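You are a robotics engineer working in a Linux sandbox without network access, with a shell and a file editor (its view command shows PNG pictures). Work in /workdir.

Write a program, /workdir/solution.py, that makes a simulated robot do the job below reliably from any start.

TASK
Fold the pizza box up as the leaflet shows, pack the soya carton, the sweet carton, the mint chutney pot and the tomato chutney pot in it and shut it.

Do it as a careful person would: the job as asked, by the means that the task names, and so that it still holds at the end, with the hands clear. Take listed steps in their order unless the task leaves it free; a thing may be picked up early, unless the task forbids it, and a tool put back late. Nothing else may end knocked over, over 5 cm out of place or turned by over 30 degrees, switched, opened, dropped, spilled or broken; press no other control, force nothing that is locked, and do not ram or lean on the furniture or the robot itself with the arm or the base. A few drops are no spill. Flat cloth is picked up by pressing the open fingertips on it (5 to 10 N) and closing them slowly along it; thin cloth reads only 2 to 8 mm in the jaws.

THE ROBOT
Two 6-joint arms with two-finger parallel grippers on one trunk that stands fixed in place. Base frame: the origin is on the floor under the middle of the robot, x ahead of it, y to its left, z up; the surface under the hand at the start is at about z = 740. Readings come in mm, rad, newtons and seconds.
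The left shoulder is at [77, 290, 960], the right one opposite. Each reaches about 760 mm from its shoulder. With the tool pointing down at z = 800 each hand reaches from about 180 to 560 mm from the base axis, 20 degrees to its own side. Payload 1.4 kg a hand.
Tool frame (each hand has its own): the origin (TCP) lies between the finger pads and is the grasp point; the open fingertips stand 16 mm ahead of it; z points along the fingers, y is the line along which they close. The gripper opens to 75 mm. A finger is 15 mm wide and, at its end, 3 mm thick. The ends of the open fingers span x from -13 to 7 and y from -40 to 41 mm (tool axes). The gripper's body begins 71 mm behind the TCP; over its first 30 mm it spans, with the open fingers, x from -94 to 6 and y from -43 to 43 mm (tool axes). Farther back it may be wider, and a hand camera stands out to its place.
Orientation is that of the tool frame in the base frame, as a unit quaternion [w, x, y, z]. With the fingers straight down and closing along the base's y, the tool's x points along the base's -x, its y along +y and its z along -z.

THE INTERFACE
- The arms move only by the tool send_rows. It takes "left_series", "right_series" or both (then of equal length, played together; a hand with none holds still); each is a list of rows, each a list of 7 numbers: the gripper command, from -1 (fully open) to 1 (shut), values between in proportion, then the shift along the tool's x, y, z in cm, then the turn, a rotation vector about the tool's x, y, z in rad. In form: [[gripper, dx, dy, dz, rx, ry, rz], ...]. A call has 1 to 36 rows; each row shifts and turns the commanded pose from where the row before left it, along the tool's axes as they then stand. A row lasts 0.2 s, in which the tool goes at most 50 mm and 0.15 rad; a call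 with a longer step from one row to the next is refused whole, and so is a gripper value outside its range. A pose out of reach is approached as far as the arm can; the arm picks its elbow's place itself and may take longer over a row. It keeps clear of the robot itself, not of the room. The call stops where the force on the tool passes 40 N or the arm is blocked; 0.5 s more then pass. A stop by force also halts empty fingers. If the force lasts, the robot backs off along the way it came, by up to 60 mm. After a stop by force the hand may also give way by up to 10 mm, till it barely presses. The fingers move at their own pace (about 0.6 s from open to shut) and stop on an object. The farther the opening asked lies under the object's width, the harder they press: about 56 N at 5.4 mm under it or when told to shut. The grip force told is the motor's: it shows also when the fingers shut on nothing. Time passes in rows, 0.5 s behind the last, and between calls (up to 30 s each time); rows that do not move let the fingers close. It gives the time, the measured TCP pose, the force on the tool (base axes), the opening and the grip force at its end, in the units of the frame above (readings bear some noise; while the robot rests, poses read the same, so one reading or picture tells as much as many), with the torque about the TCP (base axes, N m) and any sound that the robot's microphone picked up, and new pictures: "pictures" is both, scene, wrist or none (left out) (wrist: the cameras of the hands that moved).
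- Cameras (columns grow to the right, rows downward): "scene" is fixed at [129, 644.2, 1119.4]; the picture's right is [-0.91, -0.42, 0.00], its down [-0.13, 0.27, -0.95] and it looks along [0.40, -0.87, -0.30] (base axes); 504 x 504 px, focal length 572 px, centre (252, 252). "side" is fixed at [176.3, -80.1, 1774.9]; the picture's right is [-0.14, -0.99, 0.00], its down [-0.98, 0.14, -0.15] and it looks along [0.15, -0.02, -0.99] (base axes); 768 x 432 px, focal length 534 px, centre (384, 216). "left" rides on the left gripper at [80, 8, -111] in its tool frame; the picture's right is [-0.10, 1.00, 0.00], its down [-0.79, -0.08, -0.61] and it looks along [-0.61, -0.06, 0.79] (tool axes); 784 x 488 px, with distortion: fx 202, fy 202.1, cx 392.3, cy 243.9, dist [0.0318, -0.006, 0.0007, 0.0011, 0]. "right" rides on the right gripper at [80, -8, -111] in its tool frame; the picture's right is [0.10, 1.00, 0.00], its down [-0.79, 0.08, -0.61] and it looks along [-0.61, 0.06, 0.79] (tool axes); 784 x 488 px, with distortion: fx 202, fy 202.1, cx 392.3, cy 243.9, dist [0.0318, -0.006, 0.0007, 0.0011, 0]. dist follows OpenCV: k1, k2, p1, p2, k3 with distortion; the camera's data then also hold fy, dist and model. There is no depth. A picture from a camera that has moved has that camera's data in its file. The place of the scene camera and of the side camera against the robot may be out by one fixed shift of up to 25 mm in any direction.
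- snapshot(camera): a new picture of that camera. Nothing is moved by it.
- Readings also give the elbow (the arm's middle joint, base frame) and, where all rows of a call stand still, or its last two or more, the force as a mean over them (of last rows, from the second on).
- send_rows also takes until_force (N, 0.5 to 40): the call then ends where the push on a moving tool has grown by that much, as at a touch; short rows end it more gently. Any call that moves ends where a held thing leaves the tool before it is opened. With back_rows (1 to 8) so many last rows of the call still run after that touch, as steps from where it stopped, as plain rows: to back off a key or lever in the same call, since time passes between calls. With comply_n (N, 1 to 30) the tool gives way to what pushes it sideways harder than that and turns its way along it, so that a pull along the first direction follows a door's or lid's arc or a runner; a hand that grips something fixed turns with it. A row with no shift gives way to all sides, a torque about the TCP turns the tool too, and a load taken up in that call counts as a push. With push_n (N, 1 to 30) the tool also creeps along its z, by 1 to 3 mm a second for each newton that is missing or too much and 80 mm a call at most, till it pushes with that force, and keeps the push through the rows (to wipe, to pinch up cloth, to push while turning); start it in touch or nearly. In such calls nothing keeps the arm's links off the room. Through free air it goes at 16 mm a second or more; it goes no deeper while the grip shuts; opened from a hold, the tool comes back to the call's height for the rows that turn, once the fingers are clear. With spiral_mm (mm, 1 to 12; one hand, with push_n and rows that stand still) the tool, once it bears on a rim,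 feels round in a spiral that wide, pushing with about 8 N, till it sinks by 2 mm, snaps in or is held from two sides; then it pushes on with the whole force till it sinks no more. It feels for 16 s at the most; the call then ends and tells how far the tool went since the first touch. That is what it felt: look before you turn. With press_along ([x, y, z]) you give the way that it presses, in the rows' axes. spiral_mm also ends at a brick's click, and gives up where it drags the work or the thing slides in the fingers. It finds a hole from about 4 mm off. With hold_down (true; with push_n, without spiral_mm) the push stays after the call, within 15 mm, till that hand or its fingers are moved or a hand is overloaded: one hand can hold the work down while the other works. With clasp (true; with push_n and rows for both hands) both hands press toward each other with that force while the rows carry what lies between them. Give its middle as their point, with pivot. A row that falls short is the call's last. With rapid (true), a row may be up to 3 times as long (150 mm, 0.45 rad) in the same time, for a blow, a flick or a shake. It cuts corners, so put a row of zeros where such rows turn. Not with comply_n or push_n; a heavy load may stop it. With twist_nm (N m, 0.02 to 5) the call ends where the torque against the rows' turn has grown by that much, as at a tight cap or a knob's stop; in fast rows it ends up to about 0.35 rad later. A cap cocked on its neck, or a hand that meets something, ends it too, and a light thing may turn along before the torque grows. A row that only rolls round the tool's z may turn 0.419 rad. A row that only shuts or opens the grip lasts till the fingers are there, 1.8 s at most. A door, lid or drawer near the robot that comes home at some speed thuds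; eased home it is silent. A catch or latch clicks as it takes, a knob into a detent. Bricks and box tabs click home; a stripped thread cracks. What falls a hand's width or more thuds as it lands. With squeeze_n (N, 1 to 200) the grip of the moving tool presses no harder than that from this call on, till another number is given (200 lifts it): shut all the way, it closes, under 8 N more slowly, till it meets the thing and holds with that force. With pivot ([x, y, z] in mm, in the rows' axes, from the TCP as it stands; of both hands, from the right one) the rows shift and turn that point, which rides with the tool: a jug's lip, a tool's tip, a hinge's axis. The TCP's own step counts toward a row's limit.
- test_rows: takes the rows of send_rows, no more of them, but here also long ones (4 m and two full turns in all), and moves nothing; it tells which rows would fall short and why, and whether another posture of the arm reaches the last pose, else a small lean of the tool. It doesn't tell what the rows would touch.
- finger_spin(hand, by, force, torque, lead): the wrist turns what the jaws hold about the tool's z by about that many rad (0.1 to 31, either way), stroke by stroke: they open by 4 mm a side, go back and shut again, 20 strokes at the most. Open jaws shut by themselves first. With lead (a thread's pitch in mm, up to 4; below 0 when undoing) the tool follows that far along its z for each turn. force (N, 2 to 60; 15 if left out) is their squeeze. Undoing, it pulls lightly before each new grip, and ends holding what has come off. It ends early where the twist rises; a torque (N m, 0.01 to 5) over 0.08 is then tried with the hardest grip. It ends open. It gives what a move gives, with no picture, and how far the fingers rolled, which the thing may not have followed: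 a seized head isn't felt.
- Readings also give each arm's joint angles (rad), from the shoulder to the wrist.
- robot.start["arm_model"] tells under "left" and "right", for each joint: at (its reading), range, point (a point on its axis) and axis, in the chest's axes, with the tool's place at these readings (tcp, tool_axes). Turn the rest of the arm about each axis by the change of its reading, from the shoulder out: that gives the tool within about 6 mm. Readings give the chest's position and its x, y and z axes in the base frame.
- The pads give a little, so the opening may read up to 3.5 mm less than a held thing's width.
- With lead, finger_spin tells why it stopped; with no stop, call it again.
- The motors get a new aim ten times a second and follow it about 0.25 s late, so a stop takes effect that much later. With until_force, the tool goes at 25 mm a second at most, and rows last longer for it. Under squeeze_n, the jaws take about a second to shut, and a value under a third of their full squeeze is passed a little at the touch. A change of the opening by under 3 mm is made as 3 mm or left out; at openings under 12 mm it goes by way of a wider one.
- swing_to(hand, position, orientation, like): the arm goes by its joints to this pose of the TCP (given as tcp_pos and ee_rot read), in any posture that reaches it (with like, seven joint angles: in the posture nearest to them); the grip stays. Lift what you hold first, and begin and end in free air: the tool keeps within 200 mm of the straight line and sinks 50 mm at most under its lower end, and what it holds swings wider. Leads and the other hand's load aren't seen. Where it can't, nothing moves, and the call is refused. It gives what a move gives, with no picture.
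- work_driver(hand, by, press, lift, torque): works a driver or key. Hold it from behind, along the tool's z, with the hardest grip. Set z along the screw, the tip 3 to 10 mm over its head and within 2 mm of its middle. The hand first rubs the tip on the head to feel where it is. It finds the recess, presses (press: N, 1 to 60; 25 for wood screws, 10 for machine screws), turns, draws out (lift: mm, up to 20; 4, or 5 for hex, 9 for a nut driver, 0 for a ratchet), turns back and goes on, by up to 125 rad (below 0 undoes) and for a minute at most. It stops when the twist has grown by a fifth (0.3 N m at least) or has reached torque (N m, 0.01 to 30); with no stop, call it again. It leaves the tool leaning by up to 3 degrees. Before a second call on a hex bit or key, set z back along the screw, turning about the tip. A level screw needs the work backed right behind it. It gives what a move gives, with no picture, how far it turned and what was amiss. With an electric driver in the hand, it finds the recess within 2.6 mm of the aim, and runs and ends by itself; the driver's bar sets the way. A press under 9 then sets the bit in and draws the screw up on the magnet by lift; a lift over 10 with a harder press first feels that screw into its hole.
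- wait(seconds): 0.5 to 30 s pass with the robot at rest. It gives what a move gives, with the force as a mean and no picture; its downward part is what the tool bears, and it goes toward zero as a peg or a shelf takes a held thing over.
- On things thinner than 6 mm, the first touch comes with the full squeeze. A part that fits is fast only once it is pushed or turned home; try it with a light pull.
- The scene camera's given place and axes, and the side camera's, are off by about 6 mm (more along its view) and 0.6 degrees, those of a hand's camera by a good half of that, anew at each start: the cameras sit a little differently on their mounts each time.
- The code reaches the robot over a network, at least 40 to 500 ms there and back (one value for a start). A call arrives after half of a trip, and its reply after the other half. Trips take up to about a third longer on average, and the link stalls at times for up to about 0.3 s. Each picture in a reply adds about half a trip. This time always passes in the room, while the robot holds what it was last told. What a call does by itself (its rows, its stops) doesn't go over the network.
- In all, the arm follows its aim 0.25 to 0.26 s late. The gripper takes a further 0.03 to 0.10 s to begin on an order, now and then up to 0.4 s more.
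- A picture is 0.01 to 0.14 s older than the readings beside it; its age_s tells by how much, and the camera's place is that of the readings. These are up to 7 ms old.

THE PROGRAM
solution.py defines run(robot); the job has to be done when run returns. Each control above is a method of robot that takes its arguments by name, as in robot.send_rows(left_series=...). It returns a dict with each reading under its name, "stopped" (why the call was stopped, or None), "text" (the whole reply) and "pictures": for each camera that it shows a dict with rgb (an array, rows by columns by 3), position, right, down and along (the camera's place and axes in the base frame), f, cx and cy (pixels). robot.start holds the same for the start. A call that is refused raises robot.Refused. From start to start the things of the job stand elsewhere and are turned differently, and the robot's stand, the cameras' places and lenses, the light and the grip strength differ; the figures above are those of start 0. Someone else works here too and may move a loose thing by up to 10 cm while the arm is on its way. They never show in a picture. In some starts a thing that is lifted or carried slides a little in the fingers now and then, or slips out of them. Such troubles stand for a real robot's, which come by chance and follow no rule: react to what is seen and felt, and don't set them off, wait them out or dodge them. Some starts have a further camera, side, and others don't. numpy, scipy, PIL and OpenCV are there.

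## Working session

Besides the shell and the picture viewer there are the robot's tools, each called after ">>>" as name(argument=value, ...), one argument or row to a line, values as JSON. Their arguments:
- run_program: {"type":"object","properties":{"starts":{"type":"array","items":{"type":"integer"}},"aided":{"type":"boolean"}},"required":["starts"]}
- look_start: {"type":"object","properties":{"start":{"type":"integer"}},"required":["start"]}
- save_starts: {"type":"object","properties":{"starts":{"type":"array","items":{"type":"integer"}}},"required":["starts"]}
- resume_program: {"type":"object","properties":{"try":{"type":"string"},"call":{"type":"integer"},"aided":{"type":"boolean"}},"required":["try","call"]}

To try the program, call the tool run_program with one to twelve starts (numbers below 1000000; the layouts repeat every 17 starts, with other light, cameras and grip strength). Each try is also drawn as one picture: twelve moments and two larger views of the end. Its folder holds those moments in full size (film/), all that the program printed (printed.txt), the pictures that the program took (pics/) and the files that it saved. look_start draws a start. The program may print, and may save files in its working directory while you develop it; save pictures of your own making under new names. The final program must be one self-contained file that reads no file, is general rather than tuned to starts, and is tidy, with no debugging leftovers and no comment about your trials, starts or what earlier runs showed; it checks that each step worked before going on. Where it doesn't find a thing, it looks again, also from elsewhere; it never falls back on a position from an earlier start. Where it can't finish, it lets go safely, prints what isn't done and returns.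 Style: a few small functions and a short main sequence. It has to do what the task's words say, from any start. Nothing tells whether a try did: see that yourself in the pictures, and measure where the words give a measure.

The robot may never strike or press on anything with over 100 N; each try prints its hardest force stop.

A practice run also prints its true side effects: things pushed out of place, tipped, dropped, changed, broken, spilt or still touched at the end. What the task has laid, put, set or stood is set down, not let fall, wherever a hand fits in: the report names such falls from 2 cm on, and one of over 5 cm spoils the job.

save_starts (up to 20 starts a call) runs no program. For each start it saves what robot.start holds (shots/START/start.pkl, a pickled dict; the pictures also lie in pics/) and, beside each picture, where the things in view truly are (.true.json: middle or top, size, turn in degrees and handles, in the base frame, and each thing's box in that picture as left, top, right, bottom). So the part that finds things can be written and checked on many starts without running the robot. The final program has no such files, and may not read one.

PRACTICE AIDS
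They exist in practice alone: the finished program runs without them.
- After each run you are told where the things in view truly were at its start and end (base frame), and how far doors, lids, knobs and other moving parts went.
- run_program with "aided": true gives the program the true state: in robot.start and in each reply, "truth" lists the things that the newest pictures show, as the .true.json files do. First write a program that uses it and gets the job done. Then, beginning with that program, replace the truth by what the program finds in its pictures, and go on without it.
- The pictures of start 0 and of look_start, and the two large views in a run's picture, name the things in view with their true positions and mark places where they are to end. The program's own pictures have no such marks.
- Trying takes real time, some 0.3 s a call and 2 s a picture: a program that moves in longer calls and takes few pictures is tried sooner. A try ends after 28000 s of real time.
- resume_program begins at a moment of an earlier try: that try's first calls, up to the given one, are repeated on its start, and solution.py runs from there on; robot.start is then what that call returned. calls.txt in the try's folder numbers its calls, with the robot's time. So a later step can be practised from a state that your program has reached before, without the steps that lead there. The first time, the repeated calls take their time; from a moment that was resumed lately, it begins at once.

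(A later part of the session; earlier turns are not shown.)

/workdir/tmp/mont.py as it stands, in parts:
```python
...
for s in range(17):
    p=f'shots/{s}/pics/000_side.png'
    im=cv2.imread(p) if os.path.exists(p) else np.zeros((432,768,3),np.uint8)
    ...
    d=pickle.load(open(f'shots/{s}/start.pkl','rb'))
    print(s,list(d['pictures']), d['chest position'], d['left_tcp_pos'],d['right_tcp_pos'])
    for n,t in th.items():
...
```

View /workdir/tmp/m0.png

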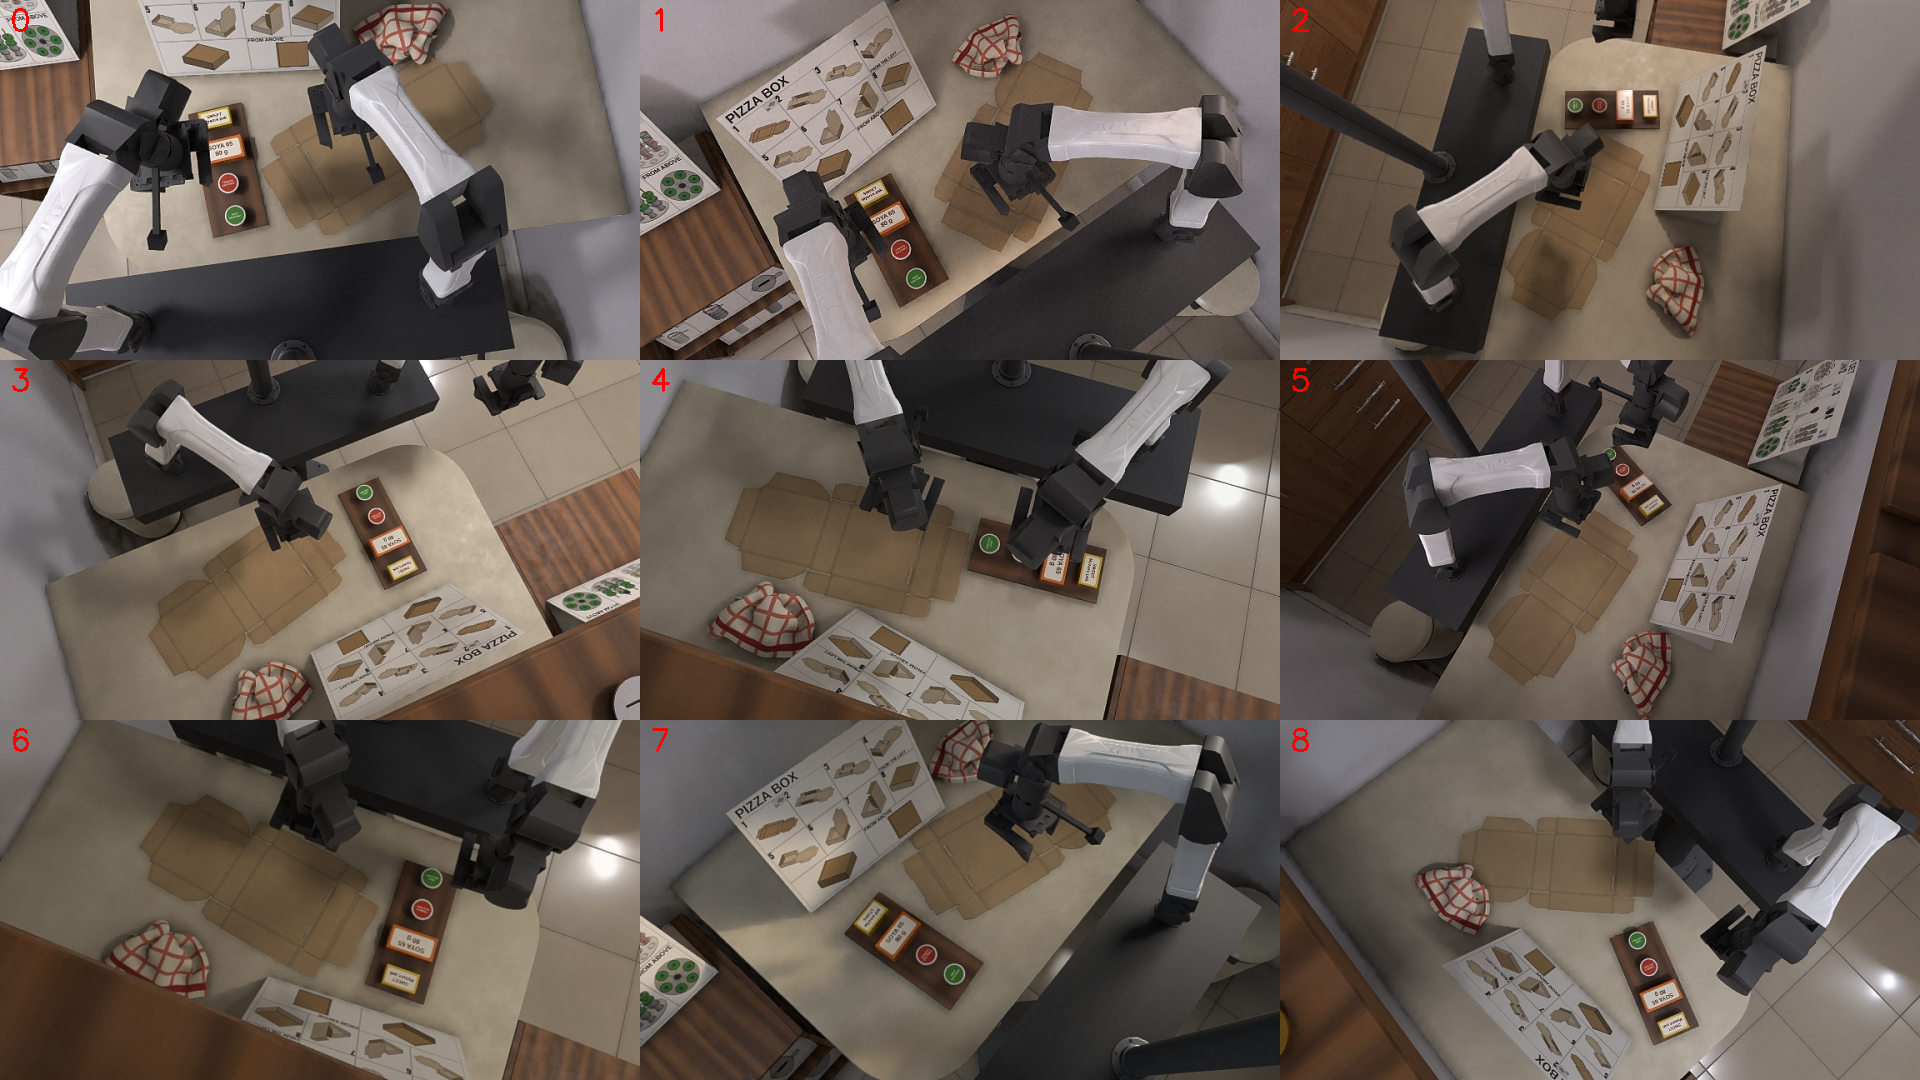

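View /workdir/tmp/m1.png

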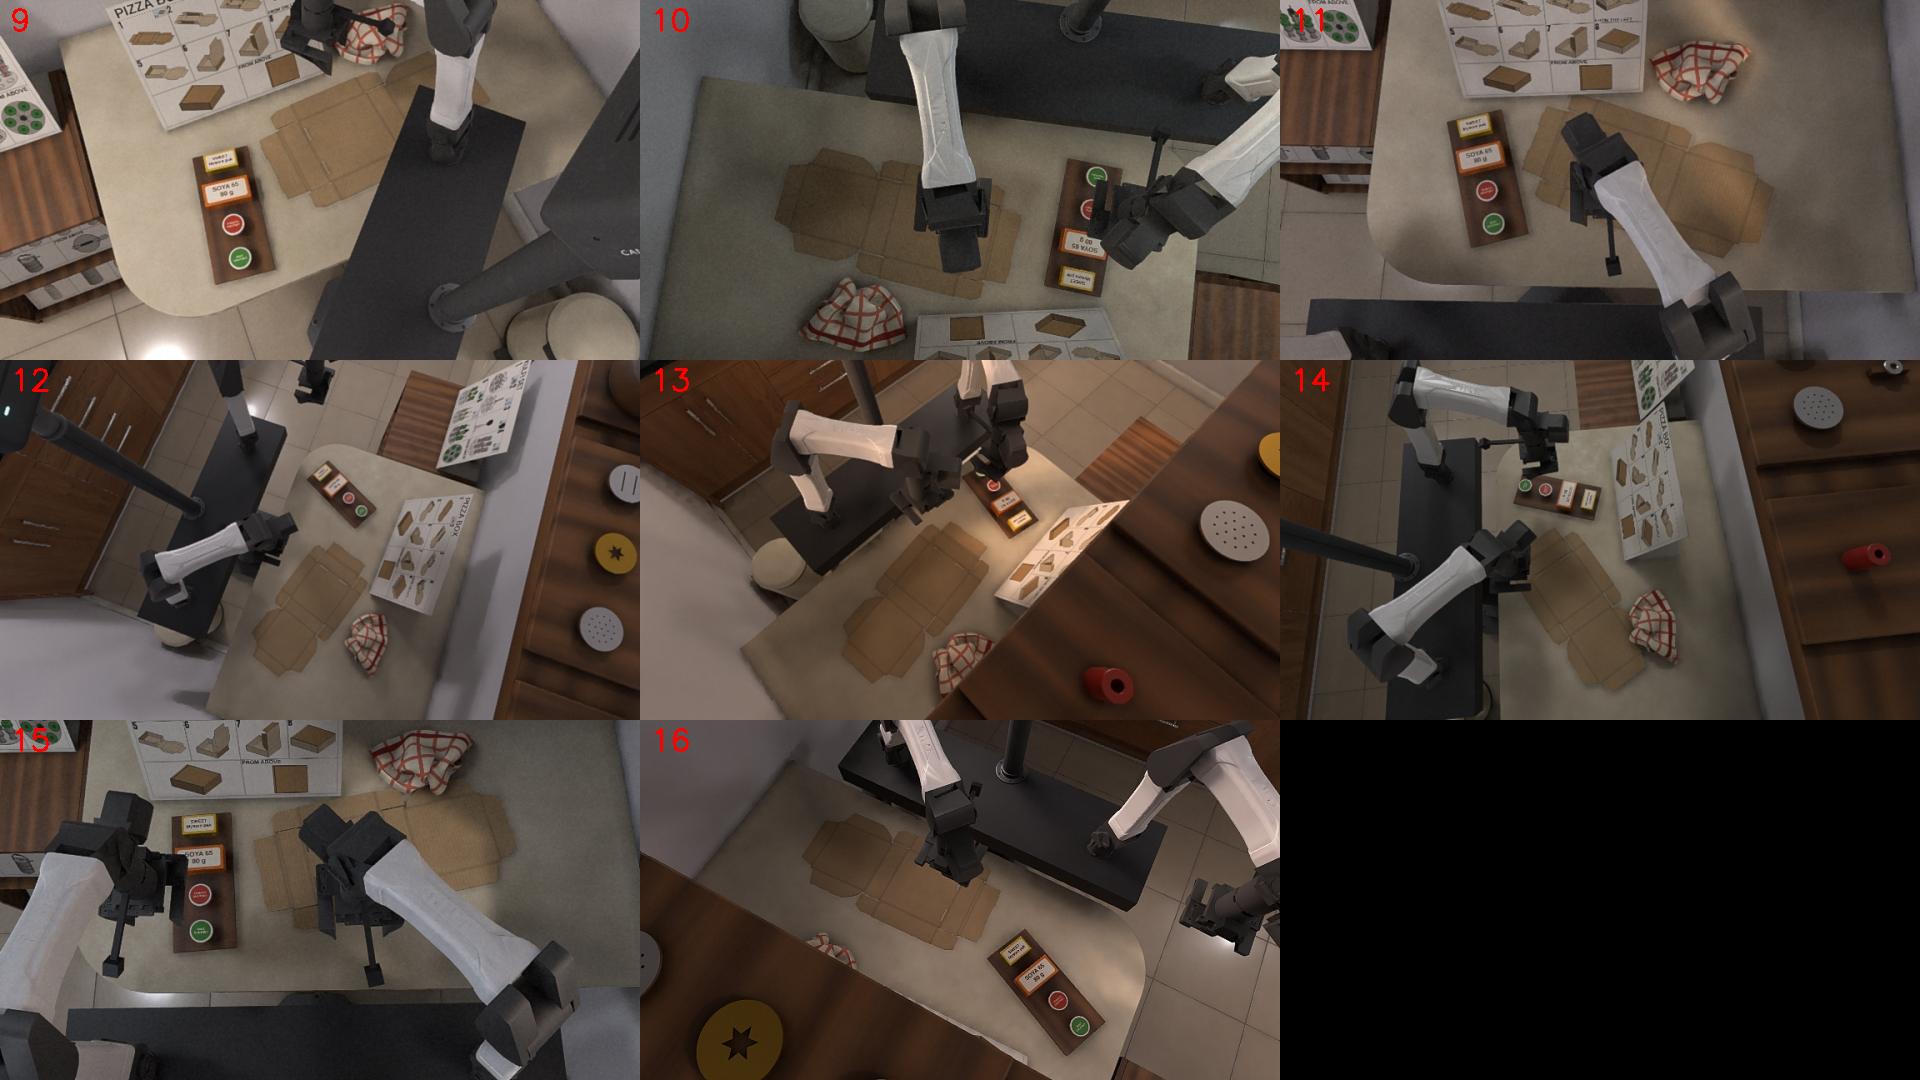

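```bash
cd /workdir; cat > tmp/mont2.py <<'EOF'
import cv2, numpy as np, json, os, pickle
ims=[]
for s in range(17):
    p=f'shots/{s}/pics/000_scene.png'
    im=cv2.imread(p) 
    c=json.load(open(f'shots/{s}/pics/000_scene.json'))
    c2=json.load(open(f'shots/{s}/pics/000_side.json'))
    print(s,im.shape,c['position'],c['along'],c['f'],'|',c2['position'],c2['f'],cv2.imread(f'shots/{s}/pics/000_side.png').shape,cv2.imread(f'shots/{s}/pics/000_left.png').shape, json.load(open(f'shots/{s}/pics/000_left.json'))['f'])
    im=cv2.resize(im,(300,300),interpolation=cv2.INTER_AREA)
    cv2.putText(im,str(s),(10,30),0,1,(0,0,255),2)
    ims.append(im)
ims.append(np.zeros_like(ims[0]))
cv2.imwrite(f'tmp/m0.png',np.vstack([np.hstack(ims[r*6:r*6+6]) for r in range(3)]))
EOF
python3 tmp/mont2.py
```

```text
0 (504, 504, 3) [129.0, 644.2, 1119.4] [0.4004, -0.8652, -0.3018] 572.3 | [176.3, -80.1, 1774.9] 534.0 (432, 768, 3) (488, 784, 3) 202.0
1 (504, 504, 3) [-61.4, 680.9, 1044.0] [0.5707, -0.7977, -0.1952] 514.2 | [144.2, 179.7, 1744.6] 501.4 (432, 768, 3) (488, 784, 3) 202.0
2 (504, 504, 3) [35.5, 1183.0, 1126.8] [0.3498, -0.9117, -0.2155] 692.4 | [417.3, -135.6, 1746.7] 399.6 (432, 768, 3) (488, 784, 3) 202.0
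3 (504, 504, 3) [171.7, 939.0, 1070.9] [0.2409, -0.9534, -0.1818] 677.2 | [616.1, -103.5, 1880.7] 497.9 (432, 768, 3) (488, 784, 3) 202.0
4 (504, 504, 3) [325.9, 816.0, 1178.3] [-0.0148, -0.9156, -0.4019] 452.3 | [610.4, 91.7, 1810.0] 562.0 (432, 768, 3) (488, 784, 3) 202.0
5 (504, 504, 3) [151.8, 729.2, 1038.2] [0.3302, -0.9143, -0.2346] 589.3 | [508.1, -308.9, 1729.8] 380.9 (432, 768, 3) (488, 784, 3) 202.0
6 (504, 504, 3) [-169.8, 1061.4, 1096.1] [0.5341, -0.8268, -0.1765] 692.4 | [633.7, 107.1, 1734.0] 535.4 (432, 768, 3) (488, 784, 3) 202.0
7 (504, 504, 3) [-249.4, 1093.9, 1191.7] [0.5169, -0.8259, -0.2251] 692.4 | [163.2, 240.1, 1834.2] 593.5 (432, 768, 3) (488, 784, 3) 202.0
8 (504, 504, 3) [-110.9, 800.8, 1084.4] [0.617, -0.7524, -0.2309] 528.5 | [600.8, 213.7, 1837.5] 477.8 (432, 768, 3) (488, 784, 3) 202.0
9 (504, 504, 3) [717.7, 570.8, 1288.5] [-0.4232, -0.7919, -0.4402] 578.3 | [133.1, 204.4, 1796.6] 593.5 (432, 768, 3) (488, 784, 3) 202.0
10 (504, 504, 3) [104.2, 552.9, 1101.7] [0.4146, -0.8486, -0.3287] 638.3 | [411.3, -198.1, 1769.1] 523.5 (432, 768, 3) (488, 784, 3) 202.0
11 (504, 504, 3) [494.7, 905.8, 1089.4] [-0.0456, -0.9767, -0.2098] 692.4 | [186.0, -131.5, 1833.1] 593.5 (432, 768, 3) (488, 784, 3) 202.0
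12 (504, 504, 3) [324.6, 941.1, 1093.9] [0.0875, -0.9626, -0.2562] 443.8 | [507.3, -103.3, 1866.5] 323.1 (432, 768, 3) (488, 784, 3) 202.0
13 (504, 504, 3) [58.4, 728.4, 1070.0] [0.3843, -0.89, -0.2455] 484.4 | [641.8, -296.3, 1750.2] 372.0 (432, 768, 3) (488, 784, 3) 202.0
14 (504, 504, 3) [-62.8, 698.1, 1136.4] [0.5935, -0.7302, -0.3384] 504.3 | [522.3, -222.4, 1808.7] 373.0 (432, 768, 3) (488, 784, 3) 202.0
15 (504, 504, 3) [-301.3, 1351.5, 1292.8] [0.5013, -0.8265, -0.2559] 692.4 | [148.8, -1.5, 1762.5] 590.2 (432, 768, 3) (488, 784, 3) 202.0
16 (504, 504, 3) [-67.3, 835.7, 1203.0] [0.4644, -0.8075, -0.3637] 547.4 | [644.5, 211.3, 1786.2] 486.5 (432, 768, 3) (488, 784, 3) 202.0
```

View /workdir/tmp/m0.png

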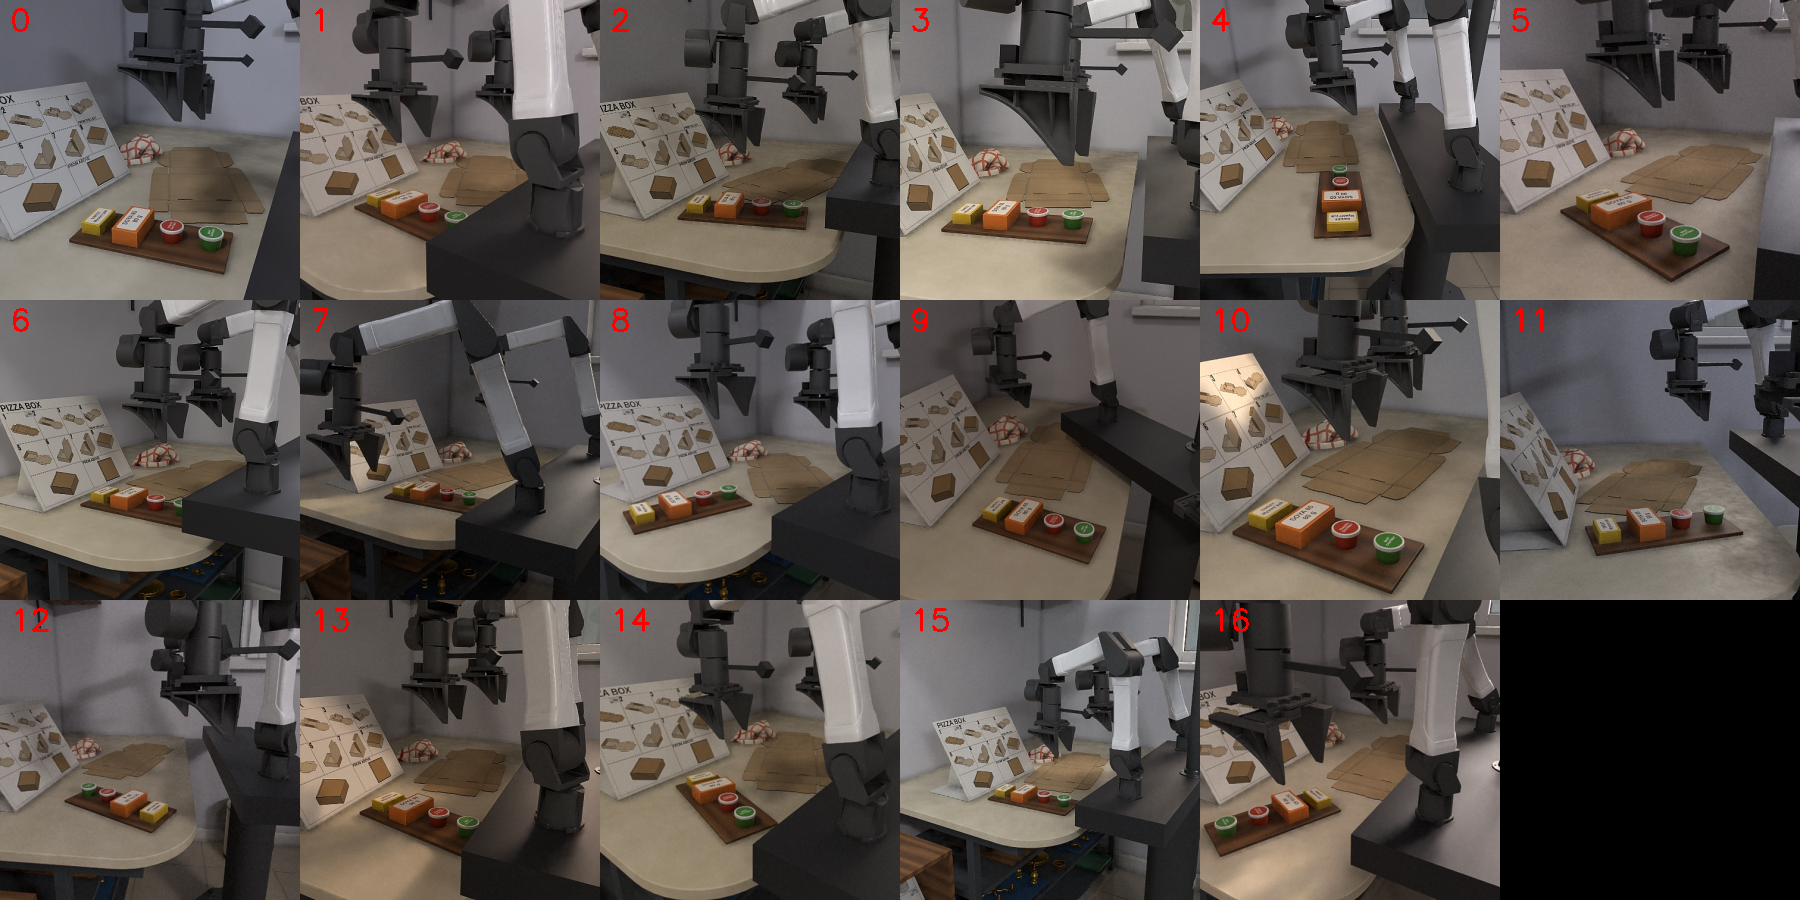

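```bash
cd /workdir; mkdir -p dev; cat > dev/lib0.py <<'EOF'
import numpy as np, cv2, json, pickle
from scipy.spatial.transform import Rotation as Rot
np.set_printoptions(precision=1, suppress=True, linewidth=160)
def qmat(q): return Rot.from_quat([q[1],q[2],q[3],q[0]]).as_matrix()
def matq(R):
    q=Rot.from_matrix(R).as_quat(); return [q[3],q[0],q[1],q[2]]
DOWN=np.diag([-1.,1,-1])
def rz(a): return Rot.from_euler('z',a,degrees=True).as_matrix()
def ry(a): return Rot.from_euler('y',a,degrees=True).as_matrix()
def rx(a): return Rot.from_euler('x',a,degrees=True).as_matrix()
def rows_to(p0,R0,p1,R1,g,step=40,ang=0.13):
    rv=Rot.from_matrix(R0.T@R1).as_rotvec()
    n=int(max(1,np.ceil(np.linalg.norm(p1-p0)/step),np.ceil(np.linalg.norm(rv)/ang)))
    rows=[];R=R0
    for i in range(n):
        rows.append([g,*(R.T@(p1-p0)/n/10),*(rv/n)])
        R=R@Rot.from_rotvec(rv/n).as_matrix()
    return [[float(x) for x in r] for r in rows]
EOF
cat > dev/e1.py <<'EOF'
def run(robot):
    s=robot.start
    print([ (t['name']) for t in s.get('truth',[])])
    cur={h:(np.array(s[h+'_tcp_pos']),qmat(s[h+'_ee_rot'])) for h in('left','right')}
    def mv(h,p,R,g=-1,pics='none'):
        rows=rows_to(*cur[h],np.array(p,float),R,g)
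        r=robot.send_rows(**{h+'_series':rows},pictures=pics)
        cur[h]=(np.array(p,float),R)
        print(h,p,'->',np.array(r[h+'_tcp_pos'])-p, np.degrees(Rot.from_matrix(qmat(r[h+'_ee_rot'])@R.T).as_rotvec()),r[h+'_force'],r['stopped'],r['t'])
        return r
    mv('right',[250,-480,1000],DOWN)
    r=mv('left',[500,140,960],ry(-35)@DOWN,pics='both')
    print(r['text'])
    pickle.dump(r.get('truth'),open('truth1.pkl','wb'))
    r=mv('left',[500,0,960],ry(-35)@DOWN,pics='wrist')
    r=mv('left',[480,0,880],ry(-35)@DOWN,pics='wrist')
    r=mv('left',[480,140,880],ry(-35)@DOWN,pics='wrist')
    r=mv('left',[300,300,1000],DOWN)
    r=mv('right',[430,-180,900],ry(25)@DOWN,pics='both')
    pickle.dump(r.get('truth'),open('truth2.pkl','wb'))
    r=mv('right',[430,-380,900],ry(25)@DOWN,pics='both')
    pickle.dump(r.get('truth'),open('truth3.pkl','wb'))
    for t in r['truth']: print(t)
    r=mv('right',[430,-380,900],ry(25)@DOWN)
    r=mv('right',[430,-380,900],ry(25)@DOWN)
    r=mv('right',[430,-380,900],ry(25)@DOWN)
EOF
cat dev/lib0.py dev/e1.py > solution.py
```

```text
(no output)
```

>>> run_program(
  starts=[0],
  aided=true,
)

```text
start 0: the program ran to its end; ended at 17 s after 11 calls; force stops 0; side effects: none; picture: runs/002_start0/film.png
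truly, at the start (base frame, mm): pizza box middle [365.0, -182.0, 741.0], turned -157.0 degrees; soya carton middle [414.0, 111.0, 764.0], turned -84.0 degrees; pizza box inside top [366.0, -183.0, 743.0], turned -157.0 degrees; sweet carton middle [493.0, 119.0, 760.0], turned -84.0 degrees; mint chutney pot middle [262.0, 96.0, 763.0], turned -84.0 degrees; tomato chutney pot middle [337.0, 103.0, 763.0], turned -84.0 degrees; pizza box front wall middle [320.0, -74.0, 741.0], turned to -0.0 degrees (shut 90.0, open 0.0); pizza box right side middle [262.0, -225.0, 741.0], turned to 0.0 degrees (shut 90.0, open 0.0); pizza box left side middle [468.0, -139.0, 742.0], turned to -0.0 degrees (shut 90.0, open 0.0); pizza box wall top middle [309.0, -48.0, 741.0], turned to 0.0 degrees (shut 90.0, open 0.0); pizza box back wall middle [410.0, -289.0, 742.0], turned to 0.3 degrees (shut 90.0, open 0.0); pizza box right front ear middle [217.0, -116.0, 742.0], turned to 0.0 degrees (shut 90.0, open 0.0); pizza box left front ear middle [423.0, -30.0, 742.0], turned to -0.0 degrees (shut 90.0, open 0.0); pizza box inner wall middle [299.0, -22.0, 741.0], turned to 0.0 degrees (shut 90.0, open 0.0); pizza box right back ear middle [307.0, -332.0, 742.0], turned to 0.0 degrees (shut 90.0, open 0.0); pizza box left back ear middle [513.0, -246.0, 741.0], turned to 0.0 degrees (shut 90.0, open 0.0)
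truly, at the end (base frame, mm): pizza box middle [365.0, -182.0, 741.0], turned -157.0 degrees; soya carton middle [414.0, 111.0, 764.0], turned -84.0 degrees; pizza box inside top [366.0, -183.0, 743.0], turned -157.0 degrees; sweet carton middle [493.0, 119.0, 760.0], turned -84.0 degrees; mint chutney pot middle [262.0, 96.0, 763.0], turned -84.0 degrees; tomato chutney pot middle [337.0, 103.0, 763.0], turned -84.0 degrees; pizza box right lid wing middle [361.0, -434.0, 743.0], turned to -0.0 degrees (shut 90.0, open 0.0); pizza box lid middle [454.0, -392.0, 742.0], turned to 0.2 degrees (shut 90.0, open 0.0); pizza box right back ear middle [307.0, -332.0, 742.0], turned to 0.0 degrees (shut 90.0, open 0.0); pizza box back wall middle [410.0, -289.0, 742.0], turned to 0.3 degrees (shut 90.0, open 0.0); pizza box lid flap middle [495.0, -491.0, 743.0], turned to -0.0 degrees (shut 90.0, open 0.0); pizza box left lid wing middle [548.0, -356.0, 743.0], turned to 0.1 degrees (shut 90.0, open 0.0); pizza box left back ear middle [513.0, -246.0, 741.0], turned to 0.0 degrees (shut 90.0, open 0.0); pizza box right side middle [262.0, -225.0, 741.0], turned to 0.0 degrees (shut 90.0, open 0.0); towel middle [648.0, -364.0, 763.0], its own corners [[707.0, -382.0, 741.0], [678.0, -459.0, 741.0], [678.0, -448.0, 750.0], [682.0, -248.0, 741.0]], 23% lying open; snack board middle [377.0, 107.0, 744.0], turned -84.0 degrees
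truly, parts that move: pizza box front wall turns from 90 (shut) to 0 (open) degrees: -0 at the start, -0 to -0 on the way, -0 at the end; pizza box right side turns from 90 (shut) to 0 (open) degrees: 0 at the start, 0 to 0 on the way, 0 at the end; pizza box left side turns from 90 (shut) to 0 (open) degrees: -0 at the start, -0 to -0 on the way, -0 at the end; pizza box wall top turns from 90 (shut) to 0 (open) degrees: 0 at the start, 0 to 0 on the way, 0 at the end; pizza box back wall turns from 90 (shut) to 0 (open) degrees: 0.3 at the start, 0.3 to 0.3 on the way, 0.3 at the end; pizza box right front ear turns from 90 (shut) to 0 (open) degrees: 0 at the start, 0 to 0 on the way, 0 at the end; pizza box left front ear turns from 90 (shut) to 0 (open) degrees: -0 at the start, -0 to -0 on the way, -0 at the end; pizza box inner wall turns from 90 (shut) to 0 (open) degrees: 0 at the start, 0 to 0 on the way, 0 at the end
[337.0, 103.0, 763.0], 'size': [46.0, 46.0, 30.0], 'yaw': -84.0, 'tilt': 0, 'foot_top_z': [748.0, 778.0]}
{'name': 'pizza box right lid wing', 'centre': [361.0, -434.0, 743.0], 'handles': [[352.0, -451.0, 743.0]], 'moves': 'turns', 'axis': [-0.39, 0.92, -0.01], 'pivot': [378.0, -424.0, 742.0], 'now': -0.0, 'shut_open': [90.0, 0.0]}
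{'name': 'pizza box lid', 'centre': [454.0, -392.0, 742.0], 'moves': 'turns', 'axis': [-0.92, -0.39, 0.0], 'pivot': [420.0, -312.0, 742.0], 'now': 0.2, 'shut_open': [90.0, 0.0]}
{'name': 'pizza box right back ear', 'centre': [307.0, -332.0, 742.0], 'handles': [[320.0, -350.0, 742.0]], 'moves': 'turns', 'axis': [-0.92, -0.39, 0.0], 'pivot': [296.0, -306.0, 741.0], 'now': 0.0, 'shut_open': [90.0, 0.0]}
{'name': 'pizza box back wall', 'centre': [410.0, -289.0, 742.0], 'moves': 'turns', 'axis': [-0.92, -0.39, 0.0], 'pivot': [401.0, -266.0, 741.0], 'now': 0.3, 'shut_open': [90.0, 0.0]}
{'name': 'pizza box lid flap', 'centre': [495.0, -491.0, 743.0], 'handles': [[500.0, -503.0, 744.0]], 'moves': 'turns', 'axis': [-0.92, -0.39, 0.0], 'pivot': [487.0, -472.0, 743.0], 'now': -0.0, 'shut_open': [90.0, 0.0]}
{'name': 'pizza box left lid wing', 'centre': [548.0, -356.0, 743.0], 'handles': [[566.0, -361.0, 743.0]], 'moves': 'turns', 'axis': [0.39, -0.92, 0.01], 'pivot': [529.0, -361.0, 742.0], 'now': 0.1, 'shut_open': [90.0, 0.0]}
{'name': 'pizza box left back ear', 'centre': [513.0, -246.0, 741.0], 'handles': [[512.0, -270.0, 741.0]], 'moves': 'turns', 'axis': [-0.92, -0.39, 0.0], 'pivot': [503.0, -220.0, 741.0], 'now': 0.0, 'shut_open': [90.0, 0.0]}
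{'name': 'pizza box right side', 'centre': [262.0, -225.0, 741.0], 'moves': 'turns', 'axis': [-0.39, 0.92, 0.0], 'pivot': [286.0, -215.0, 741.0], 'now': 0.0, 'shut_open': [90.0, 0.0]}
{'name': 'towel', 'centre': [648.0, -364.0, 763.0], 'corners': [[566.0, -385.0, 757.0], [708.0, -472.0, 741.0], [680.0, -231.0, 741.0], [606.0, -265.0, 743.0]], 'top_z': 808.0, 'own_corners': [[707.0, -382.0, 741.0], [678.0, -459.0, 741.0], [678.0, -448.0, 750.0], [682.0, -248.0, 741.0]], 'lies_open': 0.23}
{'name': 'snack board', 'centre': [377.0, 107.0, 744.0], 'size': [130.0, 300.0, 8.0], 'yaw': -84.0, 'tilt': 0, 'foot_top_z': [740.0, 748.0]}
right [430, -380, 900] -> [-56.7 -18.3  28. ] [ 0.  -8.4 -0.5] [-3.0, 1.1, -1.3] None 15.2
right [430, -380, 900] -> [-56.7 -18.3  28. ] [ 0.  -8.4 -0.5] [-3.7, 0.6, -0.4] None 16.0
right [430, -380, 900] -> [-56.7 -18.3  28. ] [ 0.  -8.4 -0.5] [-2.9, 1.3, -0.1] None 16.8
```

```bash
cd /workdir; ls runs runs/002_start0 runs/002_start0/*/; cat runs/002_start0/calls.txt | cut -c1-200; head -32 runs/002_start0/printed.txt | cut -c1-400
```

```text
runs:
002_start0

runs/002_start0:
calls.txt
film
film.png
pics
printed.txt
solution.py
truth1.pkl
truth2.pkl
truth3.pkl

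runs/002_start0/film/:
00_0s.png
01_0s.png
02_4s.png
03_4s.png
04_11s.png
05_11s.png
06_13s.png
07_13s.png
08_14s.png
09_14s.png
10_17s.png
11_17s.png

runs/002_start0/pics/:
000_left.json
000_left.png
000_right.json
000_right.png
000_scene.json
000_scene.png
000_side.json
000_side.png
002_left.json
002_left.png
002_scene.json
002_scene.png
003_left.json
003_left.png
004_left.json
004_left.png
005_left.json
005_left.png
008_right.json
008_right.png
008_scene.json
008_scene.png
009_right.json
009_right.png
009_scene.json
009_scene.png
1 2.4 s send_rows
2 4.2 s send_rows
3 5.8 s send_rows
4 7.0 s send_rows
5 8.5 s send_rows
6 10.6 s send_rows
7 12.8 s send_rows
8 14.3 s send_rows
9 15.2 s send_rows
10 16.0 s send_rows
11 16.8 s send_rows
['pizza box', 'soya carton', 'pizza box inside', 'sweet carton', 'mint chutney pot', 'tomato chutney pot', 'pizza box front wall', 'pizza box right side', 'pizza box left side', 'pizza box wall top', 'pizza box back wall', 'pizza box right front ear', 'pizza box left front ear', 'pizza box inner wall', 'pizza box right back ear', 'pizza box left back ear']
right [250, -480, 1000] -> [-3.8  2.7 -0.1] [-0.3  0.1 -0.5] [-2.3, 1.7, -3.3] None 2.4
left [500, 140, 960] -> [-1.4 -3.1  5.6] [-0.8 -0.1 -0.1] [-1.8, 0.2, 0.0] None 4.2
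t: 4.2
left_tcp_pos: [498.6, 136.9, 965.6]
left_ee_rot: [0.301, -0.001, 0.953, -0.007]
left_force: [-1.8, 0.2, 0.0]
left_ft_torque: [-0.04, 0.07, 0.02]
left_gripper_width: 74.9
left_grip_force: 0.1
left_joint angles: [0.4, 0.387, 0.0, 1.485, 0.689, 1.784, 0.337]
left_elbow: [170.1, 253.1, 1204.1]
right_tcp_pos: [246.0, -477.8, 999.9]
right_ee_rot: [-0.001, 0.004, 1.0, -0.003]
right_force: [-1.7, 1.7, -2.1]
right_ft_torque: [-0.06, -0.06, -0.03]
right_gripper_width: 74.9
right_grip_force: 0.0
right_joint angles: [-0.654, 0.07, 0.0, 1.676, 1.395, 1.578, -0.646]
right_elbow: [91.1, -322.9, 1223.2]
left joints allow a turn about the tool's z of: [2.443, -1.745]
chest position: [-0.1, -0.0, 960.1]
chest axes: [[1.0, 0.0, 0.0], [0.0, 1.0, 0.0], [0.0, 0.0, 1.0]]
left [500, 0, 960] -> [-0.4  2.9 -0.1] [-0.4  0.2 -0.4] [-5.6, 5.4, -2.4] None 5.8
left [480, 0, 880] -> [ 0.   1.5 -6.8] [ 0.5  1.1 -0.3] [3.6, -3.0, -1.2] None 7.0
left [480, 140, 880] -> [ 0.6 -1.5 -3.3] [0.4 0.7 0.2] [4.4, -2.0, -0.7] None 8.5
left [300, 300, 1000] -> [ 1.8 -3.1 -4.4] [0.7 0.9 0.1] [-0.2, -0.8, -1.4] None 10.6
right [430, -180, 900] -> [-54.3 -92.2  29.9] [-0.1 -8.4  0.2] [-4.5, -0.6, -1.3] None 12.8
right [430, -380, 900] -> [-57.2 -17.8  27.7] [ 0.1 -8.4 -0.6] [-4.3, 1.4, -0.1] None 14.3
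{'name': 'pizza box', 'centre': [365.0, -182.0, 741.0], 'size': [173.0, 183.0, 3.0], 'yaw': -157.0, 'tilt': 0, 'foot_top_z': [740.0, 743.0]}
{'name': 'soya carton', 'centre': [414.0, 111.0, 764.0], 'size': [100.0, 52.0, 32.0], 'yaw': -84.0, 'tilt': 0, 'foot_top_z': [748.0, 780.0]}
{'name': 'pizza box inside', 'top': [366.0, -183.0, 743.0], 'size': [146.0, 146.0], 'yaw': -157.0}
```

```bash
cd /workdir; cat > dev/vis.py <<'EOF'
import cv2, numpy as np, json
def load(p):
    c=json.load(open(p+'.json')); c['rgb']=cv2.imread(p+'.png')[...,::-1]; return c
def project(c,P):
    P=np.asarray(P,float)-c['position']
    z=P@np.array(c['along']); z=np.where(z>1,z,np.nan)
    x=P@np.array(c['right'])/z; y=P@np.array(c['down'])/z
    if 'dist' in c:
        k1,k2,p1,p2,k3=c['dist']; r2=x*x+y*y; r2=np.where(r2<5.5,r2,np.nan)
        k=1+r2*(k1+r2*(k2+r2*k3))
        x,y=x*k+2*p1*x*y+p2*(r2+2*x*x), y*k+p1*(r2+2*y*y)+2*p2*x*y
    return np.stack([c['f']*x+c['cx']-.5,c.get('fy',c['f'])*y+c['cy']-.5],-1)
def plane(c,o,u,v,nu,nv):
    U,V=np.meshgrid(np.arange(nu),np.arange(nv))
    P=np.array(o)+U[...,None]*np.array(u)+V[...,None]*np.array(v)
    m=np.nan_to_num(project(c,P),nan=-10).astype(np.float32)
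    return cv2.remap(np.ascontiguousarray(c['rgb']),m[...,0],m[...,1],cv2.INTER_CUBIC)
EOF
python3 -c "
import cv2,numpy as np
ims=[cv2.imread(f'runs/002_start0/pics/00{i}_left.png')[::-1,::-1] for i in (2,3,5,4)]
cv2.imwrite('tmp/a.png',np.vstack([np.hstack(ims[:2]),np.hstack(ims[2:])]))"
```

```text
(no output)
```

View /workdir/tmp/a.png

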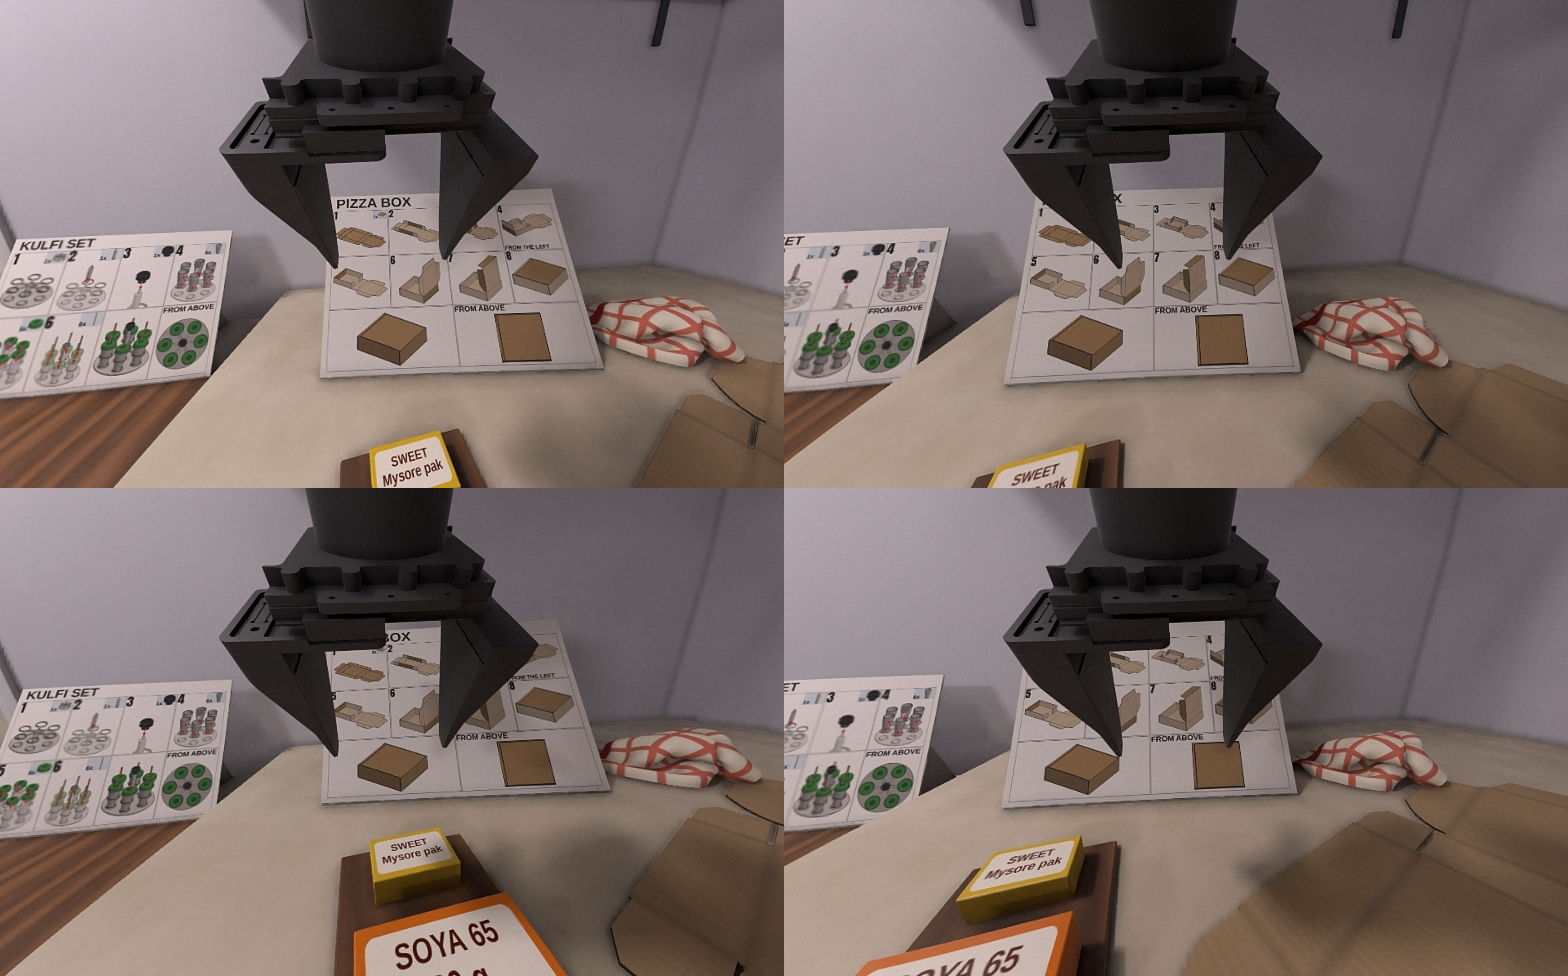

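```bash
cd /workdir; cat > dev/e1.py <<'EOF'
def run(robot):
    s=robot.start
    cur={h:(np.array(s[h+'_tcp_pos']),qmat(s[h+'_ee_rot'])) for h in('left','right')}
    def mv(h,p,R,g=-1,pics='none'):
        rows=rows_to(*cur[h],np.array(p,float),R,g)
        r=robot.send_rows(**{h+'_series':rows},pictures=pics)
        cur[h]=(np.array(p,float),R)
        print(h,p,'->',np.array(r[h+'_tcp_pos'])-p, np.degrees(Rot.from_matrix(qmat(r[h+'_ee_rot'])@R.T).as_rotvec()),r[h+'_force'],r['stopped'],r['t'])
        return r
    mv('right',[250,-480,1000],DOWN)
    r=mv('left',[500,140,1060],ry(-55)@DOWN)
    for y in (200,110,20,-60):
        r=mv('left',[690,y,1040],ry(-55)@DOWN,pics='wrist')
    for y in (-60,20,110,200):
        r=mv('left',[660,y,970],ry(-65)@DOWN,pics='wrist')
    r=mv('left',[300,300,1000],DOWN)
    for p in ([330,-50,850],[380,-180,850],[420,-290,850],[470,-420,850]):
        r=mv('right',p,DOWN,pics='wrist')
    robot.snapshot(camera='side')
    r=mv('right',[250,-480,1000],DOWN)
    robot.snapshot(camera='side')
EOF
cat dev/lib0.py dev/e1.py > solution.py
```

```text
(no output)
```

>>> run_program(
  starts=[0],
)

```text
start 0: the program ran to its end; ended at 26 s after 18 calls; force stops 0; side effects: none; picture: runs/003_start0/film.png
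truly, at the start (base frame, mm): pizza box middle [365.0, -182.0, 741.0], turned -157.0 degrees; soya carton middle [414.0, 111.0, 764.0], turned -84.0 degrees; pizza box inside top [366.0, -183.0, 743.0], turned -157.0 degrees; sweet carton middle [493.0, 119.0, 760.0], turned -84.0 degrees; mint chutney pot middle [262.0, 96.0, 763.0], turned -84.0 degrees; tomato chutney pot middle [337.0, 103.0, 763.0], turned -84.0 degrees; pizza box front wall middle [320.0, -74.0, 741.0], turned to -0.0 degrees (shut 90.0, open 0.0); pizza box right side middle [262.0, -225.0, 741.0], turned to 0.0 degrees (shut 90.0, open 0.0); pizza box left side middle [468.0, -139.0, 742.0], turned to -0.0 degrees (shut 90.0, open 0.0); pizza box wall top middle [309.0, -48.0, 741.0], turned to 0.0 degrees (shut 90.0, open 0.0); pizza box back wall middle [410.0, -289.0, 742.0], turned to 0.3 degrees (shut 90.0, open 0.0); pizza box right front ear middle [217.0, -116.0, 742.0], turned to 0.0 degrees (shut 90.0, open 0.0); pizza box left front ear middle [423.0, -30.0, 742.0], turned to -0.0 degrees (shut 90.0, open 0.0); pizza box inner wall middle [299.0, -22.0, 741.0], turned to 0.0 degrees (shut 90.0, open 0.0); pizza box right back ear middle [307.0, -332.0, 742.0], turned to 0.0 degrees (shut 90.0, open 0.0); pizza box left back ear middle [513.0, -246.0, 741.0], turned to 0.0 degrees (shut 90.0, open 0.0)
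truly, at the end (base frame, mm): pizza box middle [365.0, -182.0, 741.0], turned -157.0 degrees; soya carton middle [414.0, 111.0, 764.0], turned -84.0 degrees; pizza box inside top [366.0, -183.0, 743.0], turned -157.0 degrees; sweet carton middle [493.0, 119.0, 760.0], turned -84.0 degrees; mint chutney pot middle [262.0, 96.0, 763.0], turned -84.0 degrees; tomato chutney pot middle [337.0, 103.0, 763.0], turned -84.0 degrees; pizza box right lid wing middle [361.0, -434.0, 743.0], turned to -0.0 degrees (shut 90.0, open 0.0); pizza box right back ear middle [307.0, -332.0, 742.0], turned to 0.0 degrees (shut 90.0, open 0.0); pizza box lid middle [454.0, -392.0, 742.0], turned to 0.2 degrees (shut 90.0, open 0.0); pizza box lid flap middle [495.0, -491.0, 743.0], turned to -0.0 degrees (shut 90.0, open 0.0); pizza box back wall middle [410.0, -289.0, 742.0], turned to 0.3 degrees (shut 90.0, open 0.0); pizza box right side middle [262.0, -225.0, 741.0], turned to 0.0 degrees (shut 90.0, open 0.0); pizza box left lid wing middle [548.0, -356.0, 743.0], turned to 0.1 degrees (shut 90.0, open 0.0); pizza box left back ear middle [513.0, -246.0, 741.0], turned to 0.0 degrees (shut 90.0, open 0.0)
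truly, parts that move: pizza box front wall turns from 90 (shut) to 0 (open) degrees: -0 at the start, -0 to -0 on the way, -0 at the end; pizza box right side turns from 90 (shut) to 0 (open) degrees: 0 at the start, 0 to 0 on the way, 0 at the end; pizza box left side turns from 90 (shut) to 0 (open) degrees: -0 at the start, -0 to -0 on the way, -0 at the end; pizza box wall top turns from 90 (shut) to 0 (open) degrees: 0 at the start, 0 to 0 on the way, 0 at the end; pizza box back wall turns from 90 (shut) to 0 (open) degrees: 0.3 at the start, 0.3 to 0.3 on the way, 0.3 at the end; pizza box right front ear turns from 90 (shut) to 0 (open) degrees: 0 at the start, 0 to 0 on the way, 0 at the end; pizza box left front ear turns from 90 (shut) to 0 (open) degrees: -0 at the start, -0 to -0 on the way, -0 at the end; pizza box inner wall turns from 90 (shut) to 0 (open) degrees: 0 at the start, 0 to 0 on the way, 0 at the end
right [250, -480, 1000] -> [-3.4  2.5  0. ] [-0.3  0.1 -0.3] [-2.3, 1.7, -3.2] None 2.4
left [500, 140, 1060] -> [ 0.8 -4.  -1.9] [-0.2  1.  -0.6] [0.9, -1.3, 0.2] None 4.6
left [690, 200, 1040] -> [ 0.  -2.1  3.7] [-0.1 -0.8  0.4] [-2.9, -0.9, -1.3] None 6.4
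left [690, 110, 1040] -> [-1.2 75.   2.7] [ 0.1 -0.7 -0.1] [-1.9, 0.7, -0.5] None 7.3
left [690, 20, 1040] -> [ -3.1 151.7   1.1] [ 0.  -0.7 -0.5] [-2.1, 0.3, 0.7] None 8.2
left [690, -60, 1040] -> [ -4.4 222.6  -0.8] [-0.  -0.5 -0.7] [-1.0, 1.0, 0.1] None 9.0
left [660, -60, 970] -> [ -4.6 222.2 -18.7] [-0.1  1.8 -0.1] [6.0, -1.6, -1.0] None 10.2
left [660, 20, 970] -> [ -3.6 217.9 -11.1] [0.  0.8 0.4] [4.0, -1.3, -0.8] None 11.3
left [660, 110, 970] -> [ -5.1 217.1 -13.4] [-0.2  0.9  0.3] [3.3, 0.3, 0.1] None 12.6
left [660, 200, 970] -> [ -3.6 217.    0.7] [ 0.1 -0.9  0.3] [-0.9, -0.2, -1.3] None 13.8
left [300, 300, 1000] -> [ -1.8 219.1  -9.2] [-0.5 -0.6 -0.1] [-1.4, -1.4, -0.9] None 16.6
right [330, -50, 850] -> [ 1.2 -2.3  4.5] [ 0.7 -0.1 -0.1] [-4.2, -3.6, 0.7] None 19.6
right [380, -180, 850] -> [-0.7  3.6 -0.8] [ 0.1  0.6 -0.3] [0.7, 0.4, 0.0] None 21.1
right [420, -290, 850] -> [0.4 5.5 0.8] [ 0.1 -0.5 -0.3] [-5.1, -0.5, -0.1] None 22.4
right [470, -420, 850] -> [1.4 1.8 3.6] [-0.2 -0.3 -0.5] [-6.4, 1.2, -0.9] None 23.8
right [250, -480, 1000] -> [ 3.7 -1.   0.7] [-0.3  0.  -0.5] [-0.2, -0.9, 0.4] None 26.0
```

```bash
cd /workdir; ls runs/003_start0/pics/*.png; python3 -c "
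import cv2,numpy as np
ims=[cv2.imread(f'runs/003_start0/pics/{i:03d}_left.png')[::-1,::-1] for i in (3,7)]
cv2.imwrite('tmp/a.png',cv2.resize(np.vstack([ims[0][150:],ims[1][100:]]),None,fx=1.7,fy=1.7,interpolation=cv2.INTER_CUBIC))"
```

```text
runs/003_start0/pics/000_left.png
runs/003_start0/pics/000_right.png
runs/003_start0/pics/000_scene.png
runs/003_start0/pics/000_side.png
runs/003_start0/pics/003_left.png
runs/003_start0/pics/005_left.png
runs/003_start0/pics/006_left.png
runs/003_start0/pics/007_left.png
runs/003_start0/pics/008_left.png
runs/003_start0/pics/009_left.png
runs/003_start0/pics/010_left.png
runs/003_start0/pics/012_left.png
runs/003_start0/pics/014_right.png
runs/003_start0/pics/016_right.png
runs/003_start0/pics/017_right.png
runs/003_start0/pics/018_right.png
runs/003_start0/pics/019_side.png
runs/003_start0/pics/022_side.png
```

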